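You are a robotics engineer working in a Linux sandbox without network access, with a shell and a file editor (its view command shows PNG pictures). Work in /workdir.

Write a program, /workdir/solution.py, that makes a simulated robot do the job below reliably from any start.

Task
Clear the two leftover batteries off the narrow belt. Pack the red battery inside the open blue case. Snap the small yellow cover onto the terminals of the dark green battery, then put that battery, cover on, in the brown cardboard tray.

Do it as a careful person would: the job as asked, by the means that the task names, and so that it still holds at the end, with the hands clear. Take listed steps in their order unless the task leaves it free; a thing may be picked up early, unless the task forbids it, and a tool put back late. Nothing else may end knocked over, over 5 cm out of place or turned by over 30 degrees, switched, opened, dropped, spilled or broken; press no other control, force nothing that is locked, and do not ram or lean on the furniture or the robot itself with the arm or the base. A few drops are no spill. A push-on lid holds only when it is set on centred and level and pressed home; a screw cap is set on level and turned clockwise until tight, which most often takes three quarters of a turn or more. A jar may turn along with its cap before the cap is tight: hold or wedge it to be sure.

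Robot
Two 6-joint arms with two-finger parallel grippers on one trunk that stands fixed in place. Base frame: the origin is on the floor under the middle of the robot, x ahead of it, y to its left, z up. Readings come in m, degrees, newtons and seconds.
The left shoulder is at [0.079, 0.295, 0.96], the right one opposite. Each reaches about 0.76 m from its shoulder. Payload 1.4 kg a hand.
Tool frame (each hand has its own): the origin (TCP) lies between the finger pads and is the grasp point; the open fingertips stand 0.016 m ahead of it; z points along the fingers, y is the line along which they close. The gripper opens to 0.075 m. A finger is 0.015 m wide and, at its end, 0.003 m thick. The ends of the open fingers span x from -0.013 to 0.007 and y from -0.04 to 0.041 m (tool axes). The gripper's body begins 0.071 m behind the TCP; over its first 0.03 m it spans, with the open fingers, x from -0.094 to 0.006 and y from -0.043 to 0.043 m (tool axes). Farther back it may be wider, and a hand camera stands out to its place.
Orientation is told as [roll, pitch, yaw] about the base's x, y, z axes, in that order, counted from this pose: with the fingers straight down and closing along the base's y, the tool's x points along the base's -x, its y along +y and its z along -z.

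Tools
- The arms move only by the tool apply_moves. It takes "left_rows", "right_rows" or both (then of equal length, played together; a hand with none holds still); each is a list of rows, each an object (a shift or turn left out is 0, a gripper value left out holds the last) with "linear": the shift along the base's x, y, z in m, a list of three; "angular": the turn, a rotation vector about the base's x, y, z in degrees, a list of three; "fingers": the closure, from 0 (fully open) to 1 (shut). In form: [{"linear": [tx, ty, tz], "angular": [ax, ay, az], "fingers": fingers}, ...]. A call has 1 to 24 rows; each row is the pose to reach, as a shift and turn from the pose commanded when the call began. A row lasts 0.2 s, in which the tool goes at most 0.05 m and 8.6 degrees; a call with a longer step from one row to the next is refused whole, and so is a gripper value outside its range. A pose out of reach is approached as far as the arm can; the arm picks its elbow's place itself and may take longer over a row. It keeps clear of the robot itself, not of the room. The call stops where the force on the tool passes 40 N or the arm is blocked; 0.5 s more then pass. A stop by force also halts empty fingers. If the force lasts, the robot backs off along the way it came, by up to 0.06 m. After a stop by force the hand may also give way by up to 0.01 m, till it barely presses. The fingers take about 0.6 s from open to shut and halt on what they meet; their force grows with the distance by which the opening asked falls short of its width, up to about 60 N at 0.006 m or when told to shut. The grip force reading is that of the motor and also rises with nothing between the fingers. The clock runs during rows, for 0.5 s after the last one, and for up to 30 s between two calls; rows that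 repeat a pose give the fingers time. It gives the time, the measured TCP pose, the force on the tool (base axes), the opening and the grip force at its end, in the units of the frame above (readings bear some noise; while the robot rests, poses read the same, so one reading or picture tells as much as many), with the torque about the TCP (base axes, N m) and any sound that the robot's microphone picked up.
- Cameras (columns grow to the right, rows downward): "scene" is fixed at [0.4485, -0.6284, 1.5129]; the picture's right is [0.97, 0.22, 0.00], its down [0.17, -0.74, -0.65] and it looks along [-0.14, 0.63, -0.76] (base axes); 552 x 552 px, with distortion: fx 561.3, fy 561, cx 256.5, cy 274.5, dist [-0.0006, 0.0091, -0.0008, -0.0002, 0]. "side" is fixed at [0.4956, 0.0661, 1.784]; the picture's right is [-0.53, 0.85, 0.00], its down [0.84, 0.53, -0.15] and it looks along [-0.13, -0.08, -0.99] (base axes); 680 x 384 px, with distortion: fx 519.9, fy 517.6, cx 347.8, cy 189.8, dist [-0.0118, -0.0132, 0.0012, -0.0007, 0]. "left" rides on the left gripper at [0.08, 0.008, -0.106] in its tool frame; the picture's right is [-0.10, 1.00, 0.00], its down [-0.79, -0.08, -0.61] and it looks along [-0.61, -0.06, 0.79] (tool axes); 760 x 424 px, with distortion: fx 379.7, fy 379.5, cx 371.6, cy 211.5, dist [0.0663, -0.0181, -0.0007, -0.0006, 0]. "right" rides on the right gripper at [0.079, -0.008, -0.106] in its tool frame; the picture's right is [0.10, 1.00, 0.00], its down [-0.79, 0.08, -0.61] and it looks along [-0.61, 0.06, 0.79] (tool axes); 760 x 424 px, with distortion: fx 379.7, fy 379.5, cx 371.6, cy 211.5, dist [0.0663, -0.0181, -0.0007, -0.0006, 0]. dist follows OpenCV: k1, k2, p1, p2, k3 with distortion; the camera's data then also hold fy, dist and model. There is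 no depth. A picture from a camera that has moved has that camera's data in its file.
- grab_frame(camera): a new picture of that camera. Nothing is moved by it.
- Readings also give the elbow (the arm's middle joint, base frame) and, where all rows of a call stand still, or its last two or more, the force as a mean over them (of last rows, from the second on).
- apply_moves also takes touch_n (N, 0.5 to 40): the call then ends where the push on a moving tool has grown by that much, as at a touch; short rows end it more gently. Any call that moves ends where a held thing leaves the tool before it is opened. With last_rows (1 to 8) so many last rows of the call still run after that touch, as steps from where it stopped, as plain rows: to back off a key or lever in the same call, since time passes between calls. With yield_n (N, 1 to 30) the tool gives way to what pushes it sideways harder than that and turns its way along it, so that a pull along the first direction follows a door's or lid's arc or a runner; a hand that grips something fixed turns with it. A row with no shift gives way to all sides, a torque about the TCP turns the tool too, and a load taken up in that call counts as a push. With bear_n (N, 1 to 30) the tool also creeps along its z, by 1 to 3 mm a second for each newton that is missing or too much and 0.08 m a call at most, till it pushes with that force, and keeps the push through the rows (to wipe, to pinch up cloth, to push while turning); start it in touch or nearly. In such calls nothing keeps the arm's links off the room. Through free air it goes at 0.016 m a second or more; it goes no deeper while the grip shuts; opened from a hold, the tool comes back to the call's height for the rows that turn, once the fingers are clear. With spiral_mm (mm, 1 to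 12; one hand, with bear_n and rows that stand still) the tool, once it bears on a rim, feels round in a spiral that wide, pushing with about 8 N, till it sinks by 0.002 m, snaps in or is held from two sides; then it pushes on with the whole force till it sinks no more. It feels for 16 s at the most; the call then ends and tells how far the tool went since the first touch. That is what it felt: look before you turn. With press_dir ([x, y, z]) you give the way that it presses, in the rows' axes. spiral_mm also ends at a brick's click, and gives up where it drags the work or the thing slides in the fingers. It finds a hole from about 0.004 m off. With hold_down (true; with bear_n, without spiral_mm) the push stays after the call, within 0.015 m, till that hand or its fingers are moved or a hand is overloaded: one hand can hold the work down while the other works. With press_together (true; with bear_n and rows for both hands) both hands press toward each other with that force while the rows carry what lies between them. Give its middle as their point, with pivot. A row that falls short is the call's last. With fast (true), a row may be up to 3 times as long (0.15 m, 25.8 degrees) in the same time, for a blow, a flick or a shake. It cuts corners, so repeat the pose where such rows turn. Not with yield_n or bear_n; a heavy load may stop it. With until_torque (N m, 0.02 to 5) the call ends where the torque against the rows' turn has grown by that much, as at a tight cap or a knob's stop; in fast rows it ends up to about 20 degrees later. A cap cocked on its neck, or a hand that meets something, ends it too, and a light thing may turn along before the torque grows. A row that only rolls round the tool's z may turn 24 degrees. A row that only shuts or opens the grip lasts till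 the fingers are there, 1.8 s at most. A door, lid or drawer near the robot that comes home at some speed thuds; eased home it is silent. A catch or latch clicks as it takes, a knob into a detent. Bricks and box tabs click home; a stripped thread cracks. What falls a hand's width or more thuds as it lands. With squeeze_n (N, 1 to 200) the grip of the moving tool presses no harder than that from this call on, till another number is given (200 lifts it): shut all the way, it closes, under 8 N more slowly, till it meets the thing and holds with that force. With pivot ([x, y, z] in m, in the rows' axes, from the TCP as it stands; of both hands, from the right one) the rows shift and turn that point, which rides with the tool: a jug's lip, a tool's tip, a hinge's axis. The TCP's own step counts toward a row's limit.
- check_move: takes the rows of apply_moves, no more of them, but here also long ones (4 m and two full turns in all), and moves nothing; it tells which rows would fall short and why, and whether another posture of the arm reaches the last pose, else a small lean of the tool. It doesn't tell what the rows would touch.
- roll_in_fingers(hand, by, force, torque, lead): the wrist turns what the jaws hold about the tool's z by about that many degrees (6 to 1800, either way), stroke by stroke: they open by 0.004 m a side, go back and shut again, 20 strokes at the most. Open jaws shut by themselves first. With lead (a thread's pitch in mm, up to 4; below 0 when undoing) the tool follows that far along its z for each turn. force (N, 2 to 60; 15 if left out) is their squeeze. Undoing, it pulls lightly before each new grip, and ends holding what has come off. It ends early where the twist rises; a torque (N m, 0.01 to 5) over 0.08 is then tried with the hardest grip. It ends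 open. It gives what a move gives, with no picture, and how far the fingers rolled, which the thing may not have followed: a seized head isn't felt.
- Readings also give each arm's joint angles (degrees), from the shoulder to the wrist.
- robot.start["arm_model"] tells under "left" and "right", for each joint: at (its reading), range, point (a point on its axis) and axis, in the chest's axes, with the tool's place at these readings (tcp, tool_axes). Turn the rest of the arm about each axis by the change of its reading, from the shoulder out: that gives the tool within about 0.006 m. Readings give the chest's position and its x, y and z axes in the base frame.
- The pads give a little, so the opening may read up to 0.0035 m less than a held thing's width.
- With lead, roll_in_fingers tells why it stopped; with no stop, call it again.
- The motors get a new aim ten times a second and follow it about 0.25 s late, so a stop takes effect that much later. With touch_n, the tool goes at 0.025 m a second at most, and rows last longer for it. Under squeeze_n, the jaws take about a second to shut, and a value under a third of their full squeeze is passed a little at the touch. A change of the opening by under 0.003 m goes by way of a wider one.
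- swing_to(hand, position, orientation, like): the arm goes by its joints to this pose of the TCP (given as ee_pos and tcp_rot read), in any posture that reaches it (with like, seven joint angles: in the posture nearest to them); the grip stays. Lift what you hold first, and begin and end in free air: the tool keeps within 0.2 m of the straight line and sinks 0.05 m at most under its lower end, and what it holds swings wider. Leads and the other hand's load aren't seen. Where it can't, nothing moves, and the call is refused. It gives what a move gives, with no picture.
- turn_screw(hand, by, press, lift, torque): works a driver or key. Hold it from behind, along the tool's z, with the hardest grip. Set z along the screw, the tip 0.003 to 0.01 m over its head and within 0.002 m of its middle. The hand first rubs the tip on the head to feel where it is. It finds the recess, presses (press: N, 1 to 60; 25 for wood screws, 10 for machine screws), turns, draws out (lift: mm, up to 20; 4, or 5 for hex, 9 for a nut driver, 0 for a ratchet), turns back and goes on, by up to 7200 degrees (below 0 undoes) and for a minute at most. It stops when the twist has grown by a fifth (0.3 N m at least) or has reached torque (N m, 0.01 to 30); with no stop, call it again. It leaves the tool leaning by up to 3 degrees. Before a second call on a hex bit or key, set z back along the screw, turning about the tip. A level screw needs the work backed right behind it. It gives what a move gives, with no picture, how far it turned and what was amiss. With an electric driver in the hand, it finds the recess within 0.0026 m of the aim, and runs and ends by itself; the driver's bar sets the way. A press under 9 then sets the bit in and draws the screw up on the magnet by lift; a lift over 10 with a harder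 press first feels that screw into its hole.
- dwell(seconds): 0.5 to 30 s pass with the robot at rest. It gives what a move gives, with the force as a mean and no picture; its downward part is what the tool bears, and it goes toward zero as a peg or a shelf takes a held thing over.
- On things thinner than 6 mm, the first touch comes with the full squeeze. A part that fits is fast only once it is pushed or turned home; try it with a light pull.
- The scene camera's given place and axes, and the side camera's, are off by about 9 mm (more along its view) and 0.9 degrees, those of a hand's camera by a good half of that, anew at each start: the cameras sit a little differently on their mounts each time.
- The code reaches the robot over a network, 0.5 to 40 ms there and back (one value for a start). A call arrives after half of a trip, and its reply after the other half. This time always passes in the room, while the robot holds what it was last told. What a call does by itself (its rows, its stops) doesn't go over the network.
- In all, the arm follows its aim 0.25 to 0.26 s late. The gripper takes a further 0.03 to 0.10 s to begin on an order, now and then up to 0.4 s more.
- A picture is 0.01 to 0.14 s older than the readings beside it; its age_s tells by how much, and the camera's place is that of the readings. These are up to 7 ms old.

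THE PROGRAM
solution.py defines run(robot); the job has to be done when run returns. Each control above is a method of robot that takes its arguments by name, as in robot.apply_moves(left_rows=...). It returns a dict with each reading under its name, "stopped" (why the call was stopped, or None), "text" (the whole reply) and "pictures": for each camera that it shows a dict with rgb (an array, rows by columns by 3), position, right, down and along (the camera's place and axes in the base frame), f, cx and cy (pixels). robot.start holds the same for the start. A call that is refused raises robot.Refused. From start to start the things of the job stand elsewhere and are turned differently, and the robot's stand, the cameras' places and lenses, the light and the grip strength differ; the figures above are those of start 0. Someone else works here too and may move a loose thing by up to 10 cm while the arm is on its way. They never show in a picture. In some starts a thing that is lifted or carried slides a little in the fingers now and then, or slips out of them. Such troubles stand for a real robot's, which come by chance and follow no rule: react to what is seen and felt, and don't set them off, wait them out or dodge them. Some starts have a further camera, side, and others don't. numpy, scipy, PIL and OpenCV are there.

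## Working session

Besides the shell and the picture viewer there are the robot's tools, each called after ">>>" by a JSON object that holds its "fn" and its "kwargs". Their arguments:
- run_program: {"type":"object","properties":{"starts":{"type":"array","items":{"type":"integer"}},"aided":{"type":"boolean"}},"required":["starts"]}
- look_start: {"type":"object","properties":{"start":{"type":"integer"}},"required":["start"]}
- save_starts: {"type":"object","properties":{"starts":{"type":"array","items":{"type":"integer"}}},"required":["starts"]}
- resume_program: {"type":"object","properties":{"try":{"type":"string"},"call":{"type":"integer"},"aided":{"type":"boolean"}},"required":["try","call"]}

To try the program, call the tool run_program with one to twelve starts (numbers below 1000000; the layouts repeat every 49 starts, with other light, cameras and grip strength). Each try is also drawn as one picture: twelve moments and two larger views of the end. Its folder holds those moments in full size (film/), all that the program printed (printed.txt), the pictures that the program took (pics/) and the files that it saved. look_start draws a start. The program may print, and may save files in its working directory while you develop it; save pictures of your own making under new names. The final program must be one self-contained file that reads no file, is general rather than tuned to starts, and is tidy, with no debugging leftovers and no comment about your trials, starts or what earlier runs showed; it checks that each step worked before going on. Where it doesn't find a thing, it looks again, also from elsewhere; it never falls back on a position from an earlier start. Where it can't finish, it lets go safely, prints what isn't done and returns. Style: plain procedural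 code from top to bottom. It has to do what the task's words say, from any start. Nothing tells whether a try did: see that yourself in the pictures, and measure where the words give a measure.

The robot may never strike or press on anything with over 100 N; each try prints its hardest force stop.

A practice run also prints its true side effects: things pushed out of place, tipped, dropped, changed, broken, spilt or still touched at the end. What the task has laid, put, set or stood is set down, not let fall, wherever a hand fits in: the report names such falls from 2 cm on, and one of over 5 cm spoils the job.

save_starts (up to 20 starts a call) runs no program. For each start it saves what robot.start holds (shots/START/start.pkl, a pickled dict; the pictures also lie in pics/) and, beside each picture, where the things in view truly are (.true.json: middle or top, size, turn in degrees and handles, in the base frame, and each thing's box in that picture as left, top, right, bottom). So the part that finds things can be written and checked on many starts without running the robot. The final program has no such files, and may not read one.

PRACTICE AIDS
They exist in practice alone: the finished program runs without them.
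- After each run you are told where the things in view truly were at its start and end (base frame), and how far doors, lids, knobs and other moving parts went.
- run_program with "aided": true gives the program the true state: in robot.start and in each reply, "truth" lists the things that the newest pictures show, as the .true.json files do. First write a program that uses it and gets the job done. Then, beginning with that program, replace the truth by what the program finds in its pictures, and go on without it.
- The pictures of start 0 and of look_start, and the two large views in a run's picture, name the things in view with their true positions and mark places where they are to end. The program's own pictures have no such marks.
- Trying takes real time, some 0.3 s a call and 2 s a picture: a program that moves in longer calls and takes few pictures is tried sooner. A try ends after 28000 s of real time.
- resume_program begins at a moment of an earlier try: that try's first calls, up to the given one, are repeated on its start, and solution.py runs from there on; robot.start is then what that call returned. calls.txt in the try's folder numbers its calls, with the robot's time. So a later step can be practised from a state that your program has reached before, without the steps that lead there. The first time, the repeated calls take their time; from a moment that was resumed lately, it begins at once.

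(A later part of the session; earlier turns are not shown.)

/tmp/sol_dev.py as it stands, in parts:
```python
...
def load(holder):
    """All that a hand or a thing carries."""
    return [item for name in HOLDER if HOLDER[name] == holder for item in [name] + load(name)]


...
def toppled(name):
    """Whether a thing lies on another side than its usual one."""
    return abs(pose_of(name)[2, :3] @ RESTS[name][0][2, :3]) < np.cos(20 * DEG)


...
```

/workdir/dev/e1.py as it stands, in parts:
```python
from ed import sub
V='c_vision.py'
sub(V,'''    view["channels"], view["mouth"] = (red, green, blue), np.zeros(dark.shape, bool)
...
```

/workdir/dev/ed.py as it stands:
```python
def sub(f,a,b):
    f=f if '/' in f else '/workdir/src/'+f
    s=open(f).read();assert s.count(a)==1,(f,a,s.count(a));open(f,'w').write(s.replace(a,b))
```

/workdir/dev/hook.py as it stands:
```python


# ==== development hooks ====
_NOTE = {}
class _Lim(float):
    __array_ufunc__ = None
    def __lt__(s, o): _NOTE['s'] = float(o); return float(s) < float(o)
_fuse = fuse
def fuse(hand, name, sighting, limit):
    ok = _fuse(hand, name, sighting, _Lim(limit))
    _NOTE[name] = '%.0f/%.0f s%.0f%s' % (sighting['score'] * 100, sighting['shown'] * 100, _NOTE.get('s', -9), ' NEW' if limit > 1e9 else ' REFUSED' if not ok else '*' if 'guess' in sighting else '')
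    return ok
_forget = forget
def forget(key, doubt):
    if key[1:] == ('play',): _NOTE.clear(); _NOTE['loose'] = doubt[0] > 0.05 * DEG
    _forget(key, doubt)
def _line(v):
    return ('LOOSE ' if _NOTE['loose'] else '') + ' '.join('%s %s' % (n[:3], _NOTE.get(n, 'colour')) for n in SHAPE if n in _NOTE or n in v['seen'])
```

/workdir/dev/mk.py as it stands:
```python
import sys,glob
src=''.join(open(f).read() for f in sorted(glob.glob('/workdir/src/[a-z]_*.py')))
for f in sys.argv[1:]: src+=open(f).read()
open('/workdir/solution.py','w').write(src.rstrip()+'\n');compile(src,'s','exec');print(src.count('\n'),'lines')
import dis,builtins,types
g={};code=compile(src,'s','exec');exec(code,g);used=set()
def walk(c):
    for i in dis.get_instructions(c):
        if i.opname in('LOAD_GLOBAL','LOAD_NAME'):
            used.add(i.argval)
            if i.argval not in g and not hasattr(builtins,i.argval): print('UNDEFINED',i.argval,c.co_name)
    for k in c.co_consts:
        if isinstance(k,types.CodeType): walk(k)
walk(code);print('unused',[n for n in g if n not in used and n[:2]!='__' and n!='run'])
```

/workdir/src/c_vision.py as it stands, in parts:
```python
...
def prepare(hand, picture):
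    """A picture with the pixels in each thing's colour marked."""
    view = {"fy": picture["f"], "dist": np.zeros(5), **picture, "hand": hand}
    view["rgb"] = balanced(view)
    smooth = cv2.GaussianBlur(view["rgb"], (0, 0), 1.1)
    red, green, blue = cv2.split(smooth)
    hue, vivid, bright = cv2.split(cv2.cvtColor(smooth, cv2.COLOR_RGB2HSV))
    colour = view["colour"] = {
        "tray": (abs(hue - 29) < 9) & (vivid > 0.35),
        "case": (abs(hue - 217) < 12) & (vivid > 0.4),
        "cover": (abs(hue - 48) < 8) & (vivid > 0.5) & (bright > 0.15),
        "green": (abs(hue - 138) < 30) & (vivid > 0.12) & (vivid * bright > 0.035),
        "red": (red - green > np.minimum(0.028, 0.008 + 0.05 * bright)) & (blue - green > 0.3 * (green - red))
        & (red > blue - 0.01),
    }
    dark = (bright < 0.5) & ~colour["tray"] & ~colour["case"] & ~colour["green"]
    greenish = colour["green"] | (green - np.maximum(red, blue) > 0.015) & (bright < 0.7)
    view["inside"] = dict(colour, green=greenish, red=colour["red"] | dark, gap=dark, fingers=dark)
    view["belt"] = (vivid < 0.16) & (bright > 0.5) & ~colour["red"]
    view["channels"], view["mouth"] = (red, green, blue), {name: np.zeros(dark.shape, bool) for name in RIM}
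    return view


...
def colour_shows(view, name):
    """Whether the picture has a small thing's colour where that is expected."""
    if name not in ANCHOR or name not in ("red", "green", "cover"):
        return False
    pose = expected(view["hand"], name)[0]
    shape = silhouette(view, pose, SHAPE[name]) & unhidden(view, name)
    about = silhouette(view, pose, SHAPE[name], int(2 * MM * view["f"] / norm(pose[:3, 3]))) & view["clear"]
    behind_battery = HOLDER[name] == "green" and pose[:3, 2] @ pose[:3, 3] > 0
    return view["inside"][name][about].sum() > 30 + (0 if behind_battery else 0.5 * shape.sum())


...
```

>>> {"fn": "run_program", "kwargs": {"starts": [146,150,152,131,140], "aided": true}}

```text
start 146: the program ran to its end; ended at 107 s after 68 calls; force stops 0; side effects: none; picture: runs/040_start146/film.png
truly, at the start (base frame, m): block battery middle [0.52, 0.158, 0.744], turned -2.0 degrees; blue battery case top [0.512, 0.285, 0.738], turned 18.0 degrees; used battery middle [0.538, -0.042, 0.759], turned -163.0 degrees; shipping tray top [0.503, -0.412, 0.74], turned -84.0 degrees; terminal cover middle [0.47, -0.15, 0.741], turned -90.0 degrees; battery case middle [0.512, 0.285, 0.748], turned 18.0 degrees; shipping tray middle [0.503, -0.412, 0.771], turned -84.0 degrees
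truly, at the end (base frame, m): block battery middle [0.475, 0.286, 0.748], turned 113.0 degrees; blue battery case top [0.512, 0.285, 0.738], turned 18.0 degrees; used battery middle [0.538, -0.042, 0.759], turned -163.0 degrees; shipping tray top [0.503, -0.412, 0.74], turned -84.0 degrees; shipping tray middle [0.503, -0.412, 0.771], turned -84.0 degrees; battery case middle [0.512, 0.285, 0.748], turned 18.0 degrees; terminal cover middle [0.47, -0.15, 0.741], turned -90.0 degrees
truly, parts that move: infeed mode selector turns from -35 (shut) to 35 (open) degrees: -35 at the start, -35 to -35 on the way, -35 at the end; infeed start button slides from 0 (shut) to 3 (open) mm: -0 at the start, -0 to -0 on the way, -0 at the end
#45 FREE 0.46/3  [ 1.   1.5 -2.6] [ 2. 19.] [ 4. 21.]
#57 Setback: the fingers have missed the red battery
#67 FREE 0.49/3  [ 0.8  0.9 -2.6] [ 2. 20.] [ 4. 21.]
#10 survey:0 | calls 68 pics 17 cpu 20

start 150: the program ran to its end; ended at 140 s after 84 calls; force stops 0; side effects: none; picture: runs/040_start150/film.png
truly, at the start (base frame, m): block battery middle [0.54, 0.063, 0.744], turned -82.0 degrees; blue battery case top [0.589, 0.183, 0.738], turned 66.0 degrees; used battery middle [0.61, 0.006, 0.759], turned -132.0 degrees; shipping tray top [0.546, -0.372, 0.74], turned 5.0 degrees; terminal cover middle [0.52, -0.1, 0.741], turned -90.0 degrees; shipping tray middle [0.546, -0.372, 0.771], turned 5.0 degrees
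truly, at the end (base frame, m): block battery middle [0.587, 0.214, 0.748], turned 162.0 degrees; blue battery case top [0.589, 0.183, 0.738], turned 66.0 degrees; used battery middle [0.61, 0.006, 0.759], turned -132.0 degrees; shipping tray top [0.546, -0.372, 0.74], turned 5.0 degrees; shipping tray middle [0.546, -0.372, 0.771], turned 5.0 degrees; terminal cover middle [0.52, -0.1, 0.741], turned -90.0 degrees; battery case middle [0.589, 0.183, 0.748], turned 66.0 degrees
truly, parts that move: infeed mode selector turns from -35 (shut) to 35 (open) degrees: -35 at the start, -35 to -35 on the way, -35 at the end; infeed start button slides from 0 (shut) to 3 (open) mm: -0 at the start, -0 to -0 on the way, -0 at the end; infeed emergency stop slides from 0 (shut) to 6 (open) mm: 0 at the start, 0 to 0 on the way, 0 at the end
#43 FREE 0.45/3 P [ 0.8  1.6 -0.6] [26. 44.] [26. 43.]
#82 FREE 0.63/3  [ 1.2  1.3 -2.7] [ 1. 19.] [ 4. 21.]
#82 Setback: no hand gets at the red battery
#10 survey:0 #76 survey:0 | calls 84 pics 22 cpu 28

start 152: the program ran to its end; ended at 457 s after 334 calls; force stops 0; side effects: none; picture: runs/040_start152/film.png
truly, at the start (base frame, m): block battery middle [0.523, 0.174, 0.744], turned -133.0 degrees; blue battery case top [0.51, 0.321, 0.738], turned 57.0 degrees; used battery middle [0.578, 0.089, 0.759], turned -91.0 degrees; shipping tray top [0.497, -0.229, 0.74], turned -105.0 degrees; terminal cover middle [0.47, -0.05, 0.741], turned -90.0 degrees; shipping tray middle [0.497, -0.229, 0.771], turned -105.0 degrees; battery case middle [0.51, 0.321, 0.748], turned 57.0 degrees
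truly, at the end (base frame, m): block battery middle [0.507, 0.32, 0.748], turned -28.0 degrees; blue battery case top [0.51, 0.321, 0.738], turned 57.0 degrees; used battery middle [0.578, 0.089, 0.759], turned -91.0 degrees; shipping tray top [0.497, -0.229, 0.74], turned -105.0 degrees; battery case middle [0.51, 0.321, 0.748], turned 57.0 degrees; shipping tray middle [0.497, -0.229, 0.771], turned -105.0 degrees; terminal cover middle [0.47, -0.05, 0.741], turned -90.0 degrees
truly, parts that move: infeed mode selector turns from -35 (shut) to 35 (open) degrees: -35 at the start, -35 to -35 on the way, -35 at the end; infeed start button slides from 0 (shut) to 3 (open) mm: -0 at the start, -0 to -0 on the way, -0 at the end; infeed emergency stop slides from 0 (shut) to 6 (open) mm: 0 at the start, 0 to 0 on the way, 0 at the end
#57 FREE 0.27/2  [-1.2  0.2  1.3] [ 1. 27.] [ 0. 26.]
#157 FREE 0.05/3  [1.7 0.3 1.3] [ 1. 27.] [ 0. 26.]
#223 FREE 0.37/3 P [ 0.5 -1.9 -2.6] [ 1. 41.] [ 4. 44.]
#279 Setback: stopped in row 12 (left hand): the held thing left the tool; the commanded pose is now the measured one
#10 survey:0 #50 red:1 #295 survey:0 #333 red:0 | calls 334 pics 79 cpu 65

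start 131: the program ran to its end; ended at 238 s after 144 calls; force stops 0; side effects: none; picture: runs/040_start131/film.png
truly, at the start (base frame, m): block battery middle [0.478, 0.031, 0.744], turned 129.0 degrees; blue battery case top [0.494, 0.276, 0.738], turned -4.0 degrees; used battery middle [0.522, -0.059, 0.759], turned -87.0 degrees; shipping tray top [0.525, -0.399, 0.739], turned 86.0 degrees; terminal cover middle [0.47, -0.15, 0.741], turned -90.0 degrees; battery case middle [0.494, 0.276, 0.748], turned -4.0 degrees; shipping tray middle [0.525, -0.399, 0.77], turned 86.0 degrees
truly, at the end (base frame, m): block battery middle [0.472, 0.275, 0.748], turned -104.0 degrees; blue battery case top [0.494, 0.276, 0.738], turned -4.0 degrees; used battery middle [0.522, -0.059, 0.759], turned -87.0 degrees; shipping tray top [0.525, -0.399, 0.739], turned 86.0 degrees; shipping tray middle [0.525, -0.399, 0.77], turned 86.0 degrees; battery case middle [0.494, 0.276, 0.748], turned -4.0 degrees; terminal cover middle [0.47, -0.15, 0.741], turned -90.0 degrees
truly, parts that move: infeed mode selector turns from -35 (shut) to 35 (open) degrees: -35 at the start, -35 to -35 on the way, -35 at the end; infeed start button slides from 0 (shut) to 3 (open) mm: -0 at the start, -0 to -0 on the way, -0 at the end; infeed emergency stop slides from 0 (shut) to 6 (open) mm: 0 at the start, 0 to 0 on the way, 0 at the end
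#58 Setback: the fingers have missed the red battery
#68 FREE 0.03/2 P [  3.5 -92.2  17. ] [ 1. 49.] [-1. 17.]
#72 Setback: the red battery lies on another side than it seemed to
#91 FREE 0.01/2  [-38.3 -80.2   6.1] [ 1. 27.] [-1. 17.]
#132 FREE 0.45/3  [-4.5  0.1 -2.6] [ 1. 19.] [ 4. 21.]
#132 Setback: no hand gets at the red battery
#10 survey:0 #85 survey:0 #143 survey:0 | calls 144 pics 39 cpu 44

start 140: the program ran to its end; ended at 392 s after 273 calls; force stops 0; side effects: none; picture: runs/040_start140/film.png
truly, at the start (base frame, m): block battery middle [0.423, -0.031, 0.744], turned 131.0 degrees; blue battery case top [0.43, 0.134, 0.738], turned 73.0 degrees; used battery middle [0.5, -0.05, 0.759], turned -30.0 degrees; shipping tray top [0.459, -0.312, 0.74], turned -103.0 degrees; shipping tray middle [0.459, -0.312, 0.771], turned -103.0 degrees; terminal cover middle [0.42, -0.15, 0.741], turned -90.0 degrees; battery case middle [0.43, 0.134, 0.748], turned 73.0 degrees
truly, at the end (base frame, m): block battery middle [0.431, 0.133, 0.748], turned 162.0 degrees; blue battery case top [0.43, 0.134, 0.738], turned 73.0 degrees; used battery middle [0.5, -0.05, 0.759], turned -30.0 degrees; shipping tray top [0.459, -0.312, 0.74], turned -103.0 degrees; shipping tray middle [0.459, -0.312, 0.771], turned -103.0 degrees; terminal cover middle [0.42, -0.15, 0.741], turned -90.0 degrees; battery case middle [0.43, 0.134, 0.748], turned 73.0 degrees
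truly, parts that move: infeed start button slides from 0 (shut) to 3 (open) mm: -0 at the start, -0 to -0 on the way, -0 at the end; infeed mode selector turns from -35 (shut) to 35 (open) degrees: -35 at the start, -35 to -35 on the way, -35 at the end; infeed emergency stop slides from 0 (shut) to 6 (open) mm: 0 at the start, 0 to 0 on the way, 0 at the end; infeed main switch turns from 0 (shut) to 90 (open) degrees: 90 at the start, 90 to 90 on the way, 90 at the end
#12 Setback: the red battery is not where it was
#57 FREE 0.40/3 P [-0.1 -2.1 -0.1] [26. 44.] [26. 43.]
#98 FREE 0.27/3 P [ 1.1 -2.  -0.1] [26. 44.] [26. 43.]
#140 FREE 0.10/3 P [-2.6 -3.  11.1] [ 1. 47.] [ 0. 26.]
#242 FREE 0.26/3 P [-0.2  0.9 -0.5] [26. 44.] [26. 43.]
#10 survey:0 #51 survey:0 #92 survey:1 #134 survey:0 #272 red:0 | calls 273 pics 68 cpu 68
```

```bash
cd /workdir/dev; cat drop.py; echo ------; cat x5.py; echo -----; cat x6.py; python3 mk.py hook.py foot.py drop.py x5.py
```

```text
# ==== development: self-inflicted drops and shifted beliefs ====
_travel = travel; _undone = undone
def undone(): return [s for s in _undone() if not (_SKIPRED and s[1] == 'red')]
def travel(robot, hand, goal):
    what = '+'.join(load(hand))
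    if _DROPS and _DROPS[0][0] == what:
        _, part, height, tilt = _DROPS.pop(0); start = tool_pose(hand)
        mid = nudged(start, part * difference(goal, start))
        if height: mid = raised(mid, start[2, 3] + height * MM - mid[2, 3])
        _travel(robot, hand, mid @ turn(X, tilt * DEG))
        print('DROP', what)
        play(robot, hand, [{'fingers': float(1 - (ARM[hand]['opening'] + (16 if tilt else 6) * MM) / FULL_OPENING)}] * 4)
        set_fingers(robot, hand, 0)
        feel_load(hand)
    _travel(robot, hand, goal)
_cap = cap
def cap(robot, name):
    if _DROPS and _DROPS[0][0] == 'green':
        spots = belt_spots(name, UPRIGHT)
        return move(robot, name, lambda: spots, name)
    _cap(robot, name)
------
_MAXPICS = 130; _SKIPRED = True; _DROPS = [('green', 0.0, 0, 30), ('cover', 0.3, 70, -25), ('green+cover', 0.3, 0, 25)]
-----
_MAXPICS = 130; _SKIPRED = False; _DROPS = [('red', 0.4, 30, 55), ('green+cover', 0.3, 0, 25)]
1636 lines
unused ['_N']
```

>>> {"fn": "run_program", "kwargs": {"starts": [203,207,211], "aided": true}}

```text
start 203: the program ran to its end; ended at 348 s after 224 calls; force stops 0; side effects: none; picture: runs/041_start203/film.png
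truly, at the start (base frame, m): block battery middle [0.53, 0.015, 0.744], turned 35.0 degrees; blue battery case top [0.591, 0.18, 0.738], turned -13.0 degrees; used battery middle [0.579, -0.042, 0.759], turned 36.0 degrees; shipping tray top [0.543, -0.29, 0.74], turned -101.0 degrees; terminal cover middle [0.52, -0.15, 0.741], turned -90.0 degrees; shipping tray middle [0.543, -0.29, 0.771], turned -101.0 degrees
truly, at the end (base frame, m): block battery middle [0.53, 0.015, 0.744], turned 35.0 degrees; blue battery case top [0.591, 0.18, 0.738], turned -13.0 degrees; used battery middle [0.495, 0.115, 0.744], turned 9.0 degrees; shipping tray top [0.543, -0.29, 0.74], turned -101.0 degrees; battery case middle [0.591, 0.18, 0.748], turned -13.0 degrees; tape measure middle [0.75, 0.213, 0.768], turned -90.0 degrees; terminal cover middle [0.52, -0.15, 0.741], turned -90.0 degrees; shipping tray middle [0.543, -0.29, 0.771], turned -101.0 degrees; infeed mode selector middle [0.43, -0.013, 0.395], turned to -35.0 degrees (shut -35.0, open 35.0); infeed start button middle [0.435, -0.068, 0.4], slid to -0.0 (shut 0.0, open 0.003); infeed emergency stop middle [0.424, -0.121, 0.403], slid to 0.0 (shut 0.0, open 0.006)
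truly, parts that move: infeed start button slides from 0 (shut) to 3 (open) mm: -0 at the start, -0 to -0 on the way, -0 at the end; infeed mode selector turns from -35 (shut) to 35 (open) degrees: -35 at the start, -35 to -35 on the way, -35 at the end; infeed emergency stop slides from 0 (shut) to 6 (open) mm: 0 at the start, 0 to 0 on the way, 0 at the end; infeed main switch turns from 0 (shut) to 90 (open) degrees: 90 at the start, 90 to 90 on the way, 90 at the end
#28 DROP green
#30 Setback: stopped in row 3 (right hand): the held thing left the tool; the commanded pose is now the measured one
#40 Setback: the green battery is not where it was
#97 Setback: the green battery is not where it was
#148 Setback: the green battery has moved
#172 Setback: the green battery has moved
#188 Setback: the green battery has moved
#203 Setback: the green battery has moved
#224 print:1566 < run:1525 < run:1608 RuntimeError('repeated Setback: the green battery has moved')
#10 survey:0 #52 survey:0 #163 survey:0 #217 survey:0 | calls 224 pics 56 cpu 59

start 207: the program ran to its end; ended at 274 s after 219 calls; force stops 0; side effects: none; picture: runs/041_start207/film.png
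truly, at the start (base frame, m): block battery middle [0.534, 0.175, 0.744], turned 97.0 degrees; blue battery case top [0.53, 0.314, 0.738], turned -115.0 degrees; used battery middle [0.577, -0.105, 0.759], turned -4.0 degrees; shipping tray top [0.542, -0.249, 0.74], turned -2.0 degrees; terminal cover middle [0.52, -0.1, 0.741], turned -90.0 degrees; shipping tray middle [0.542, -0.249, 0.771], turned -2.0 degrees; battery case middle [0.53, 0.314, 0.748], turned -115.0 degrees
truly, at the end (base frame, m): block battery middle [0.534, 0.175, 0.744], turned 97.0 degrees; blue battery case top [0.53, 0.314, 0.738], turned -115.0 degrees; used battery middle [0.542, -0.271, 0.753], turned -3.0 degrees; shipping tray top [0.542, -0.249, 0.74], turned -2.0 degrees; battery case middle [0.53, 0.314, 0.748], turned -115.0 degrees; terminal cover middle [0.515, -0.274, 0.753], turned -114.0 degrees; shipping tray middle [0.542, -0.249, 0.771], turned -2.0 degrees
truly, parts that move: infeed emergency stop slides from 0 (shut) to 6 (open) mm: 0 at the start, 0 to 0 on the way, 0 at the end; infeed start button slides from 0 (shut) to 3 (open) mm: -0 at the start, -0 to -0 on the way, -0 at the end; infeed main switch turns from 0 (shut) to 90 (open) degrees: 90 at the start, 90 to 90 on the way, 90 at the end; infeed mode selector turns from -35 (shut) to 35 (open) degrees: -35 at the start, -35 to -35 on the way, -35 at the end
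#27 DROP green
#107 DROP cover
#108 ['heard: thud']
#109 Setback: the cover has slipped out
#173 DROP green+cover
#175 Setback: the green battery has slipped out
#10 survey:0 #82 cap:2 #158 cap:1 #218 green:0 | calls 219 pics 46 cpu 31

start 211: the program ran to its end; ended at 384 s after 277 calls; force stops 0; side effects: none; picture: runs/041_start211/film.png
truly, at the start (base frame, m): block battery middle [0.513, 0.087, 0.744], turned -153.0 degrees; blue battery case top [0.563, 0.351, 0.738], turned -56.0 degrees; used battery middle [0.48, 0.16, 0.76], turned 81.0 degrees; shipping tray top [0.566, -0.311, 0.74], turned 169.0 degrees; terminal cover middle [0.52, -0.05, 0.741], turned -90.0 degrees; shipping tray middle [0.566, -0.311, 0.771], turned 169.0 degrees
truly, at the end (base frame, m): block battery middle [0.513, 0.087, 0.744], turned -153.0 degrees; blue battery case top [0.563, 0.351, 0.738], turned -56.0 degrees; used battery middle [0.534, -0.304, 0.764], turned 172.0 degrees; shipping tray top [0.566, -0.311, 0.74], turned 169.0 degrees; terminal cover middle [0.534, -0.304, 0.791], turned 173.0 degrees; shipping tray middle [0.566, -0.311, 0.771], turned 169.0 degrees; battery case middle [0.563, 0.351, 0.748], turned -56.0 degrees
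truly, parts that move: infeed mode selector turns from -35 (shut) to 35 (open) degrees: -35 at the start, -35 to -35 on the way, -35 at the end; infeed start button slides from 0 (shut) to 3 (open) mm: -0 at the start, -0 to -0 on the way, -0 at the end; infeed emergency stop slides from 0 (shut) to 6 (open) mm: 0 at the start, 0 to 0 on the way, 0 at the end; infeed main switch turns from 0 (shut) to 90 (open) degrees: 90 at the start, 90 to 90 on the way, 90 at the end
#26 DROP green
#28 Setback: the green battery has slipped out
#97 DROP cover
#99 Setback: the cover has slipped out
#238 DROP green+cover
#240 Setback: the green battery has slipped out
#10 survey:0 #73 cap:2 #141 cap:2 #170 cap:2 #222 cap:1 #276 green:0 | calls 277 pics 57 cpu 47
```

```bash
cd /workdir/dev; cat tr.py | head -40; cat v.py | head -40; OMP_NUM_THREADS=1 timeout 100 python3 tr.py 041_start203 28 224 | cut -c1-220 | head -120
```

```text
import sys,glob,re
d=sys.argv[1];d=sorted(glob.glob('/workdir/runs/'+(d if '_' in d else '*_start'+d)))[-1];a,b=int(sys.argv[2]),int(sys.argv[3]);k=0
print('==',d[14:])
for l in open(d+'/trace.txt'):
    m=re.match(r'\s*#(\d+)',l);k=int(m[1]) if m else k
    l=re.sub(r' (gap|tra|cas) \d+/\d+ s-?\d+(?!\d| NEW| REF|\*)','',l.rstrip()) if len(sys.argv)<5 else l.rstrip()
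    if a<=k<=b: print(re.sub(' +',' ',l)[:200])
# v.py RUN n1 n2 ... : overlays; c12/g12/r12 zooms
from lib import *
import os
if os.path.exists('/workdir/dev/m.png'): os.remove('/workdir/dev/m.png')
S=module();want=sys.argv[2:];ims={};N=dict(c='cover',g='green',r='red')
for k,c,p,rep,state in pictures(sys.argv[1]):
    ws=[w for w in want if w.lstrip('cgrt')==str(k)]
    if not ws or c not in S.HANDS: continue
    setstate(S,state);p=p();v=S.examine(c,p);print(k,c,line(v))
    for w in ws:
        if w[0]=='t': ims[w]=overlay(S,v,p['rgb'],3)[240:690,900:1350]
        else: ims[w]=zoom(S,v,p['rgb'],N[w[0]],out=370) if w[0] in N else overlay(S,v,p['rgb'])
want=[w for w in want if ims.get(w) is not None]
mont([ims[w] for w in want],min(len(want),1520//ims[want[0]].shape[1]),'/workdir/dev/m.png',None,want)
== 041_start203
 #30 ['stopped in row 3 (right hand): the held thing left the tool; the commanded pose is now the measured one']
Setback: stopped in row 3 (right hand): the held thing left the tool; the commanded pose is now the measured one
 #38 r [-0. -1.6 -0.3] gre 57/100 s0 NEW cov 81/100 s3 red 83/85 s2
#38 best_grip -> green inf left w25 (0.569 -0.093 0.754 h143 t-35)
#38 best_grip -> green 17.3 right w25 (0.569 -0.092 0.755 h-37 t40)
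#38 best_grip -> green 17.3 right w25 (0.569 -0.092 0.755 h-37 t40)
 #40 r [0.7 0.8 1.3] LOOSE gre 82/100 s51 REFUSED cov 92/100 s6
Setback: the green battery is not where it was
 #45 r [ 2.8 -0.1 -6.9] gap 96/29 s-0 NEW gre 65/100 s0 NEW cov 77/100 s0 NEW
 #47 r [-3.3 -3.3 5.4] tra 84/74 s4 NEW gre 57/100 s4 cov 67/42 s3 red 86/100 s1 NEW
 #50 l [-0.2 -2.7 1.3] cas 98/62 s0 NEW gre 80/39 s3 red 84/100 s1
 #52 l [ 0.7 -1. -0.9] red 91/100 s2
#52 survey -> upsets 0
#52 best_grip -> green inf left w25 (0.579 -0.106 0.754 h-36 t-35)
#52 best_grip -> green 17.2 right w25 (0.571 -0.100 0.755 h-36 t40)
#52 best_grip -> green 17.2 right w25 (0.571 -0.100 0.755 h-36 t40)
 #55 r [-1.2 2.9 2.5] gre 74/100 s2 cov 92/100 s7
#55 best_grip -> green 16.5 right w25 (0.570 -0.098 0.755 h-36 t40)
#61 lower_to -> [-0.2 -0.6 0.9] tilt 0.5 lag 0.7 Fz 1.2
 #62 r [-0.8 0.6 0. ] gre 75/100 s3 cov 82/100 s12* red colour
#66 lower_to -> [ 0.3 1.1 -2. ] tilt 0.3 lag 0.6 Fz 1.2
 #67 r [-0.5 0.4 -0. ] gre 95/100 s2 cov 78/100 s15* red 85/29 s0
#69 grasp -> opening 25.5
 #71 r [-0.1 0.3 -0. ] gre 92/67 s0 cov 79/100 s2 red colour
#71 best_goal -> (0.494 0.114 0.752 h84 t41)
 #74 r [-0.1 0.1 -0. ] gre 94/67 s0 red colour
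#74 best_goal -> (0.494 0.114 0.752 h84 t41)
#75 lower_to -> [-0.6 -0.9 2.1] tilt 0.2 lag 0.9 Fz 0.9
 #76 r [-4.5 0.3 -2.2] gre 79/67 s0 red 96/31 s0
#80 lower_to -> [1.2 0.6 1.4] tilt 0.2 lag 0.3 Fz 0.5
#86 touch_down -> [-0.6 -0.4 1.6] tilt 0.5 lag 1.5 Fz 3.6
 #90 r [ 0.3 -0.3 -0. ] LOOSE gre 81/100 s46 REFUSED
 #93 l [-0.7 -0. 0.1] red 93/100 s1
 #95 l [ 2.5 0.3 -1.8] gre 53/100 s-1 NEW cov 89/76 s5 red 68/45 s1
#95 best_grip -> green 8.2 left w25 (0.496 0.127 0.755 h-96 t45)
#95 best_grip -> green 13.9 left w25 (0.495 0.124 0.756 h-96 t15)
#95 best_grip -> green 8.2 left w25 (0.496 0.127 0.755 h-96 t45)
 #97 l [ 1.5 0.7 -0.6] cov 59/100 s3 red 81/86 s2
Setback: the green battery is not where it was
 #102 l [-0. 0.1 0.4] gre 56/100 s0 NEW red 89/100 s1
#102 best_grip -> green inf left w17 (0.576 0.084 0.753 h69 t-35)
#102 best_grip -> green 17.1 left w48 (0.571 0.081 0.756 h-21 t30)
#102 best_grip -> green 17.1 left w48 (0.571 0.081 0.756 h-21 t30)
 #104 l [-1.5 2.6 1.9] gre 62/100 s13 red 72/100 s0
#104 best_grip -> green 16.3 left w48 (0.572 0.081 0.755 h-20 t30)
#107 lower_to -> [-1.3 0. -0.6] tilt 0.4 lag 0.5 Fz 0.7
 #108 l [ 0.3 0.1 -0.1] gre 45/100 s1 red 77/100 s0
#112 lower_to -> [ 0.3 -0.3 0.1] tilt 0.3 lag 0.9 Fz 2.3
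 #113 l [ 0.1 -0.3 -0.1] gre 41/100 s2 red 78/100 s0
#115 grasp -> opening 47.9
 #117 l [-0.2 0. -0.4] gre 44/79 s1 red 77/100 s0
#117 best_goal -> (0.489 0.120 0.754 h9 t31)
 #119 l [ 2.1 -1.9 -1.1] gre 47/77 s0 red 92/100 s1
#119 best_goal -> (0.489 0.120 0.754 h9 t31)
#123 lower_to -> [-0.2 0.6 -0.9] tilt 0.4 lag 0.6 Fz 1.8
 #124 l [-0.1 -0.6 -0.5] gre 44/78 s0 red 90/100 s0
#126 lower_to -> [-0.6 -0.3 -0. ] tilt 0.6 lag 0.4 Fz 0.2
#133 touch_down -> [-0.5 -0.2 0.3] tilt 0.5 lag 1.5 Fz 4.7
 #137 l [-0. 0.7 0.6] gre 73/100 s8 red 93/100 s1
 #140 l [-0.1 0.3 0.3] red 92/100 s1
 #142 l [ 0.5 -0.5 -1.1] gre 53/100 s-0 NEW cov 91/79 s5 red 60/36 s0
#142 best_grip -> green 8.1 left w25 (0.493 0.127 0.754 h-81 t45)
#142 best_grip -> green 13.9 left w25 (0.494 0.124 0.756 h-81 t15)
#142 best_grip -> green 8.1 left w25 (0.493 0.127 0.754 h-81 t45)
 #144 l [ 0. 0.4 -1. ] gre 45/100 s19 cov colour red 83/100 s1
#144 best_grip -> green 7.6 left w25 (0.494 0.127 0.755 h-82 t45)
#147 lower_to -> [1.4 0.2 2. ] tilt 0.5 lag 0.7 Fz 1.5
 #148 l [0.7 0.3 0.4] red 94/57 s1
Setback: the green battery has moved
 #155 r [-3.4 5.3 -3.1] gap 100/29 s-0 NEW gre 60/100 s0 NEW cov 82/100 s0 NEW
 #157 r [ 4.2 -2.6 1.5] tra 81/69 s2 NEW cov 70/50 s0 red 84/100 s0 NEW
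 #161 l [-1.6 5.3 1. ] cas 95/67 s-0 NEW gre colour red 93/100 s1
 #163 l [-1.8 -3.8 0.4] gre 75/100 s2 red 92/100 s0
#163 survey -> upsets 0
#163 best_grip -> green 7.6 left w25 (0.494 0.129 0.755 h-81 t45)
#163 best_grip -> green 13.8 left w25 (0.495 0.126 0.756 h-81 t15)
#163 best_grip -> green 7.6 left w25 (0.494 0.129 0.755 h-81 t45)
 #165 l [-0.4 -1.2 -1.9] gre 58/100 s10 cov colour red 79/100 s2
#165 best_grip -> green 6.8 left w25 (0.494 0.127 0.755 h-82 t45)
#171 lower_to -> [0.6 0.1 1.9] tilt 0.4 lag 0.9 Fz 1.6
 #172 l [ 0.4 0.8 -0.1] cov colour red 85/59 s1
Setback: the green battery has moved
 #178 l [ 0.3 -0.3 0.4] red 92/100 s1
 #180 l [-0.2 -0.5 0.3] gre 56/100 s-0 NEW cov 90/71 s1 red 58/35 s1
#180 best_grip -> green 7.7 left w25 (0.494 0.127 0.755 h-81 t45)
#180 best_grip -> green 13.9 left w25 (0.495 0.124 0.756 h-81 t15)
#180 best_grip -> green 7.7 left w25 (0.494 0.127 0.755 h-81 t45)
 #182 l [-1. -0.5 -0.5] gre 49/100 s8 cov colour red 81/100 s1
#182 best_grip -> green 7.1 left w25 (0.494 0.127 0.755 h-82 t45)
#187 lower_to -> [0.4 0.4 1.8] tilt 0.3 lag 0.5 Fz -0.1
 #188 l [ 0.3 0.6 -0.1] cov colour red 90/60 s1
Setback: the green battery has moved
 #194 l [ 0.5 -0.4 0.4] red 92/100 s0
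 #196 l [-0.1 -0.2 -0. ] gre 53/100 s0 NEW cov 87/71 s1 red 64/35 s0
#196 best_grip -> green 7.7 left w25 (0.494 0.127 0.755 h-81 t45)
#196 best_grip -> green 13.9 left w25 (0.495 0.123 0.756 h-81 t15)
#196 best_grip -> green 7.7 left w25 (0.494 0.127 0.755 h-81 t45)
 #198 l [-0.7 -0.3 -0.5] gre 49/100 s8 cov colour red 80/100 s1
#198 best_grip -> green 7.1 left w25 (0.494 0.127 0.755 h-82 t45)
#202 lower_to -> [ 0.7 -0.4 1.1] tilt 0.1 lag 0.8 Fz 2.1
 #203 l [0.6 0.4 0.3] cov colour red 84/63 s0
Setback: the green battery has moved
 #209 r [-4.6 5.3 -2.4] gap 100/28 s-0 NEW gre 55/100 s0 NEW cov 81/100 s0 NEW
 #211 r [ 3.7 -4.8 1.3] tra 81/68 s2 NEW cov 61/47 s0 red 89/100 s0 NEW
 #215 l [ 2.1 2.6 -5.6] cas 98/66 s0 NEW gre 76/100 s4 red 79/100 s1
 #217 l [-4.5 -1.6 4.3] gre 80/100 s3 red 88/100 s1
#217 survey -> upsets 0
#217 best_grip -> green 7.8 left w25 (0.494 0.128 0.755 h-81 t45)
#217 best_grip -> green 13.9 left w25 (0.494 0.124 0.756 h-81 t15)
#217 best_grip -> green 7.8 left w25 (0.494 0.128 0.755 h-81 t45)
 #219 l [-0.3 -1. 0.6] gre 48/100 s3 red 81/100 s2
#219 best_grip -> green 6.9 left w25 (0.493 0.127 0.755 h-81 t45)
#223 lower_to -> [ 1.5 -0.6 1.3] tilt 0.4 lag 0.8 Fz 1.9
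 #224 l [ 0.3 1. -0. ] cov colour red 89/62 s1
Setback: the green battery has moved
print:1566 < run:1525 < run:1608 RuntimeError('repeated Setback: the green battery has moved')
```

View /workdir/runs/041_start203/film.png

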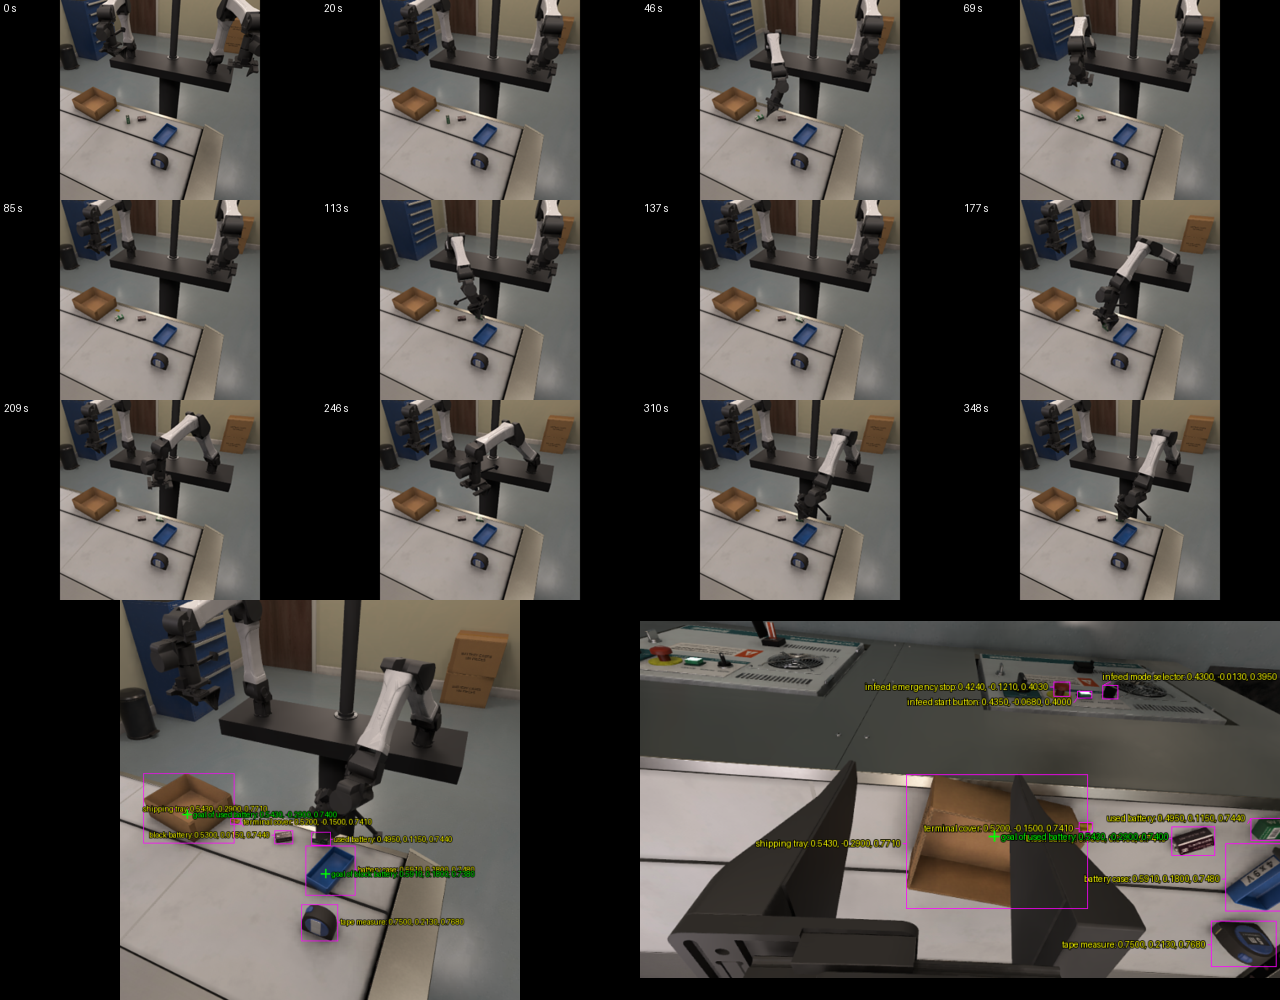

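```bash
cd /workdir/dev; OMP_NUM_THREADS=1 timeout 300 python3 v.py 041_start203 g95 g97 g104 g113 g144 g148 g172 g188
```

```text
95 left cas 63/61 s1 gap 95/26 s0 gre 53/100 s-1 NEW cov 89/76 s5 red 68/45 s1
97 left tra 60/63 s2 gap 97/40 s1 cov 59/100 s3 red 81/86 s2
104 left tra 95/29 s2 gap 100/34 s1 gre 62/100 s13 red 72/100 s0
113 left tra 79/26 s0 gap 92/30 s0 gre 41/100 s2 red 78/100 s0
144 left tra 75/85 s0 cas 98/23 s2 gap 100/25 s0 gre 45/100 s19 cov colour red 83/100 s1
148 left tra 80/50 s2 cas 84/33 s2 gap 100/35 s1 red 94/57 s1
172 left tra 81/52 s4 cas 85/32 s0 gap 100/35 s1 cov colour red 85/59 s1
188 left tra 67/60 s3 cas 86/32 s0 gap 93/33 s0 cov colour red 90/60 s1
```

View /workdir/dev/m.png

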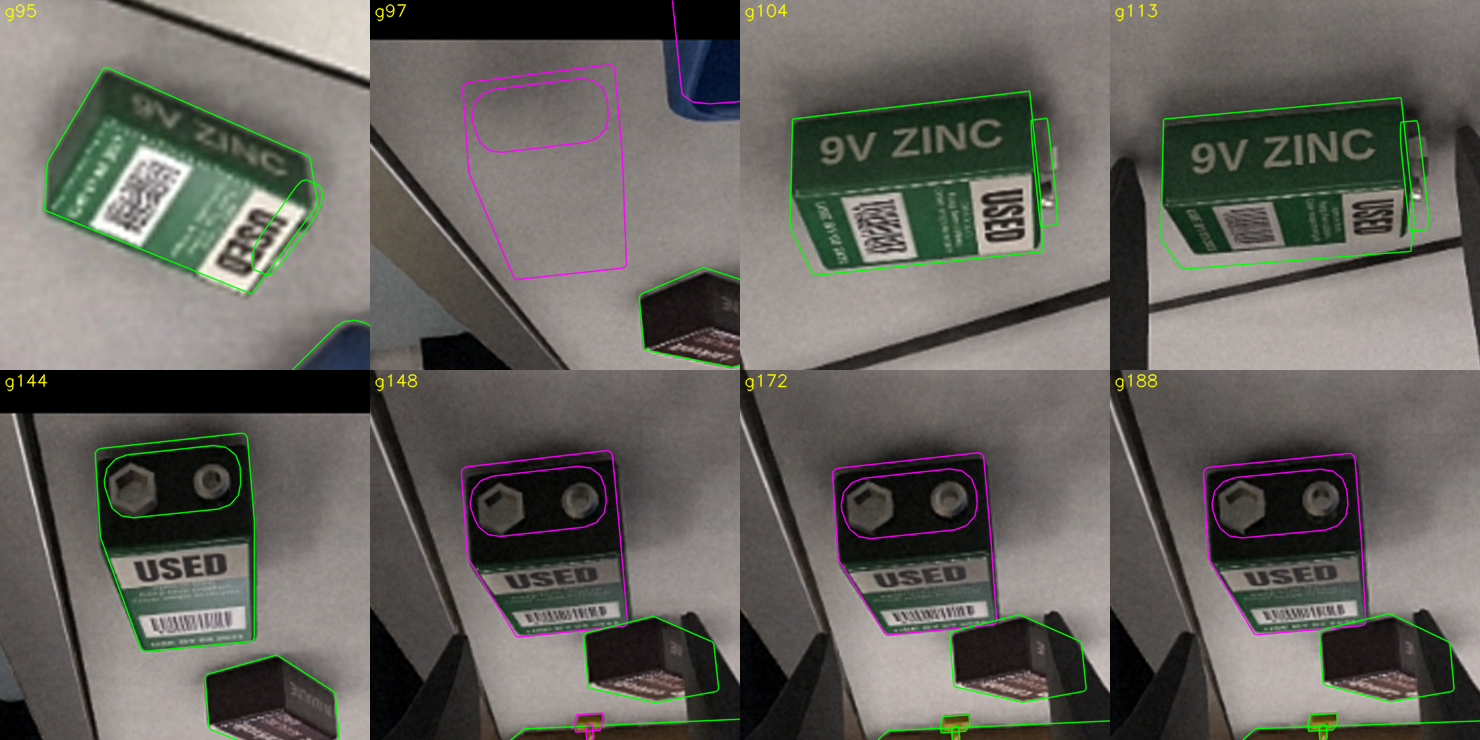

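```bash
cd /workdir/dev; cat > e2.py <<'E'
from ed import sub
sub('c_vision.py','''    return view["inside"][name][about].sum() > 30 + (0 if behind_battery else 0.5 * shape.sum())
''','''    black_top = view["dark"] & (name == "green" and toppled(name) and not load(name))
    return (view["inside"][name] | black_top)[about].sum() > 30 + (0 if behind_battery else 0.5 * shape.sum())
''')
sub('c_vision.py','''    dark = (bright < 0.5) & ~colour["tray"]''','''    dark = view["dark"] = (bright < 0.5) & ~colour["tray"]''')
E
cat ed.py; python3 e2.py; python3 mk.py hook.py foot.py drop.py x5.py;  OMP_NUM_THREADS=1 timeout 300 python3 v.py 041_start203 g95 g97 g104 g113 g144 g148 g172 g188 g140 g178
```

```text
def sub(f,a,b):
    f=f if '/' in f else '/workdir/src/'+f
    s=open(f).read();assert s.count(a)==1,(f,a,s.count(a));open(f,'w').write(s.replace(a,b))
1637 lines
unused ['_N']
95 left cas 63/61 s1 gap 95/26 s0 gre 53/100 s-1 NEW cov 89/76 s5 red 68/45 s1
97 left tra 60/63 s2 gap 97/40 s1 cov 59/100 s3 red 81/86 s2
104 left tra 95/29 s2 gap 100/34 s1 gre 62/100 s13 red 72/100 s0
113 left tra 79/26 s0 gap 92/30 s0 gre 41/100 s2 red 78/100 s0
140 left cas 90/45 s0 gap 79/30 s1 red 92/100 s1
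144 left tra 75/85 s0 cas 98/23 s2 gap 100/25 s0 gre 45/100 s19 cov colour red 83/100 s1
148 left tra 80/50 s2 cas 84/33 s2 gap 100/35 s1 gre colour red 94/57 s1
172 left tra 81/52 s4 cas 85/32 s0 gap 100/35 s1 gre colour cov colour red 85/59 s1
178 left cas 92/45 s2 gap 79/30 s0 red 92/100 s1
188 left tra 67/60 s3 cas 86/32 s0 gap 93/33 s0 gre colour cov colour red 90/60 s1
```

```bash
cd /workdir/dev; python3 - <<'E'
from ed import sub
sub('c_vision.py',''' and toppled(name) and not load(name))''',''' and toppled(name))''')
E
cat > x7.py <<'E'
_R = np.random.default_rng()
_MAXPICS = 130; _SKIPRED = True; _DROPS = [('green', _R.uniform(0, .5), _R.uniform(0, 40), _R.choice([-30, 30, 0]))]
E
python3 mk.py hook.py foot.py drop.py x7.py
```

```text
1638 lines
unused ['_N']
```

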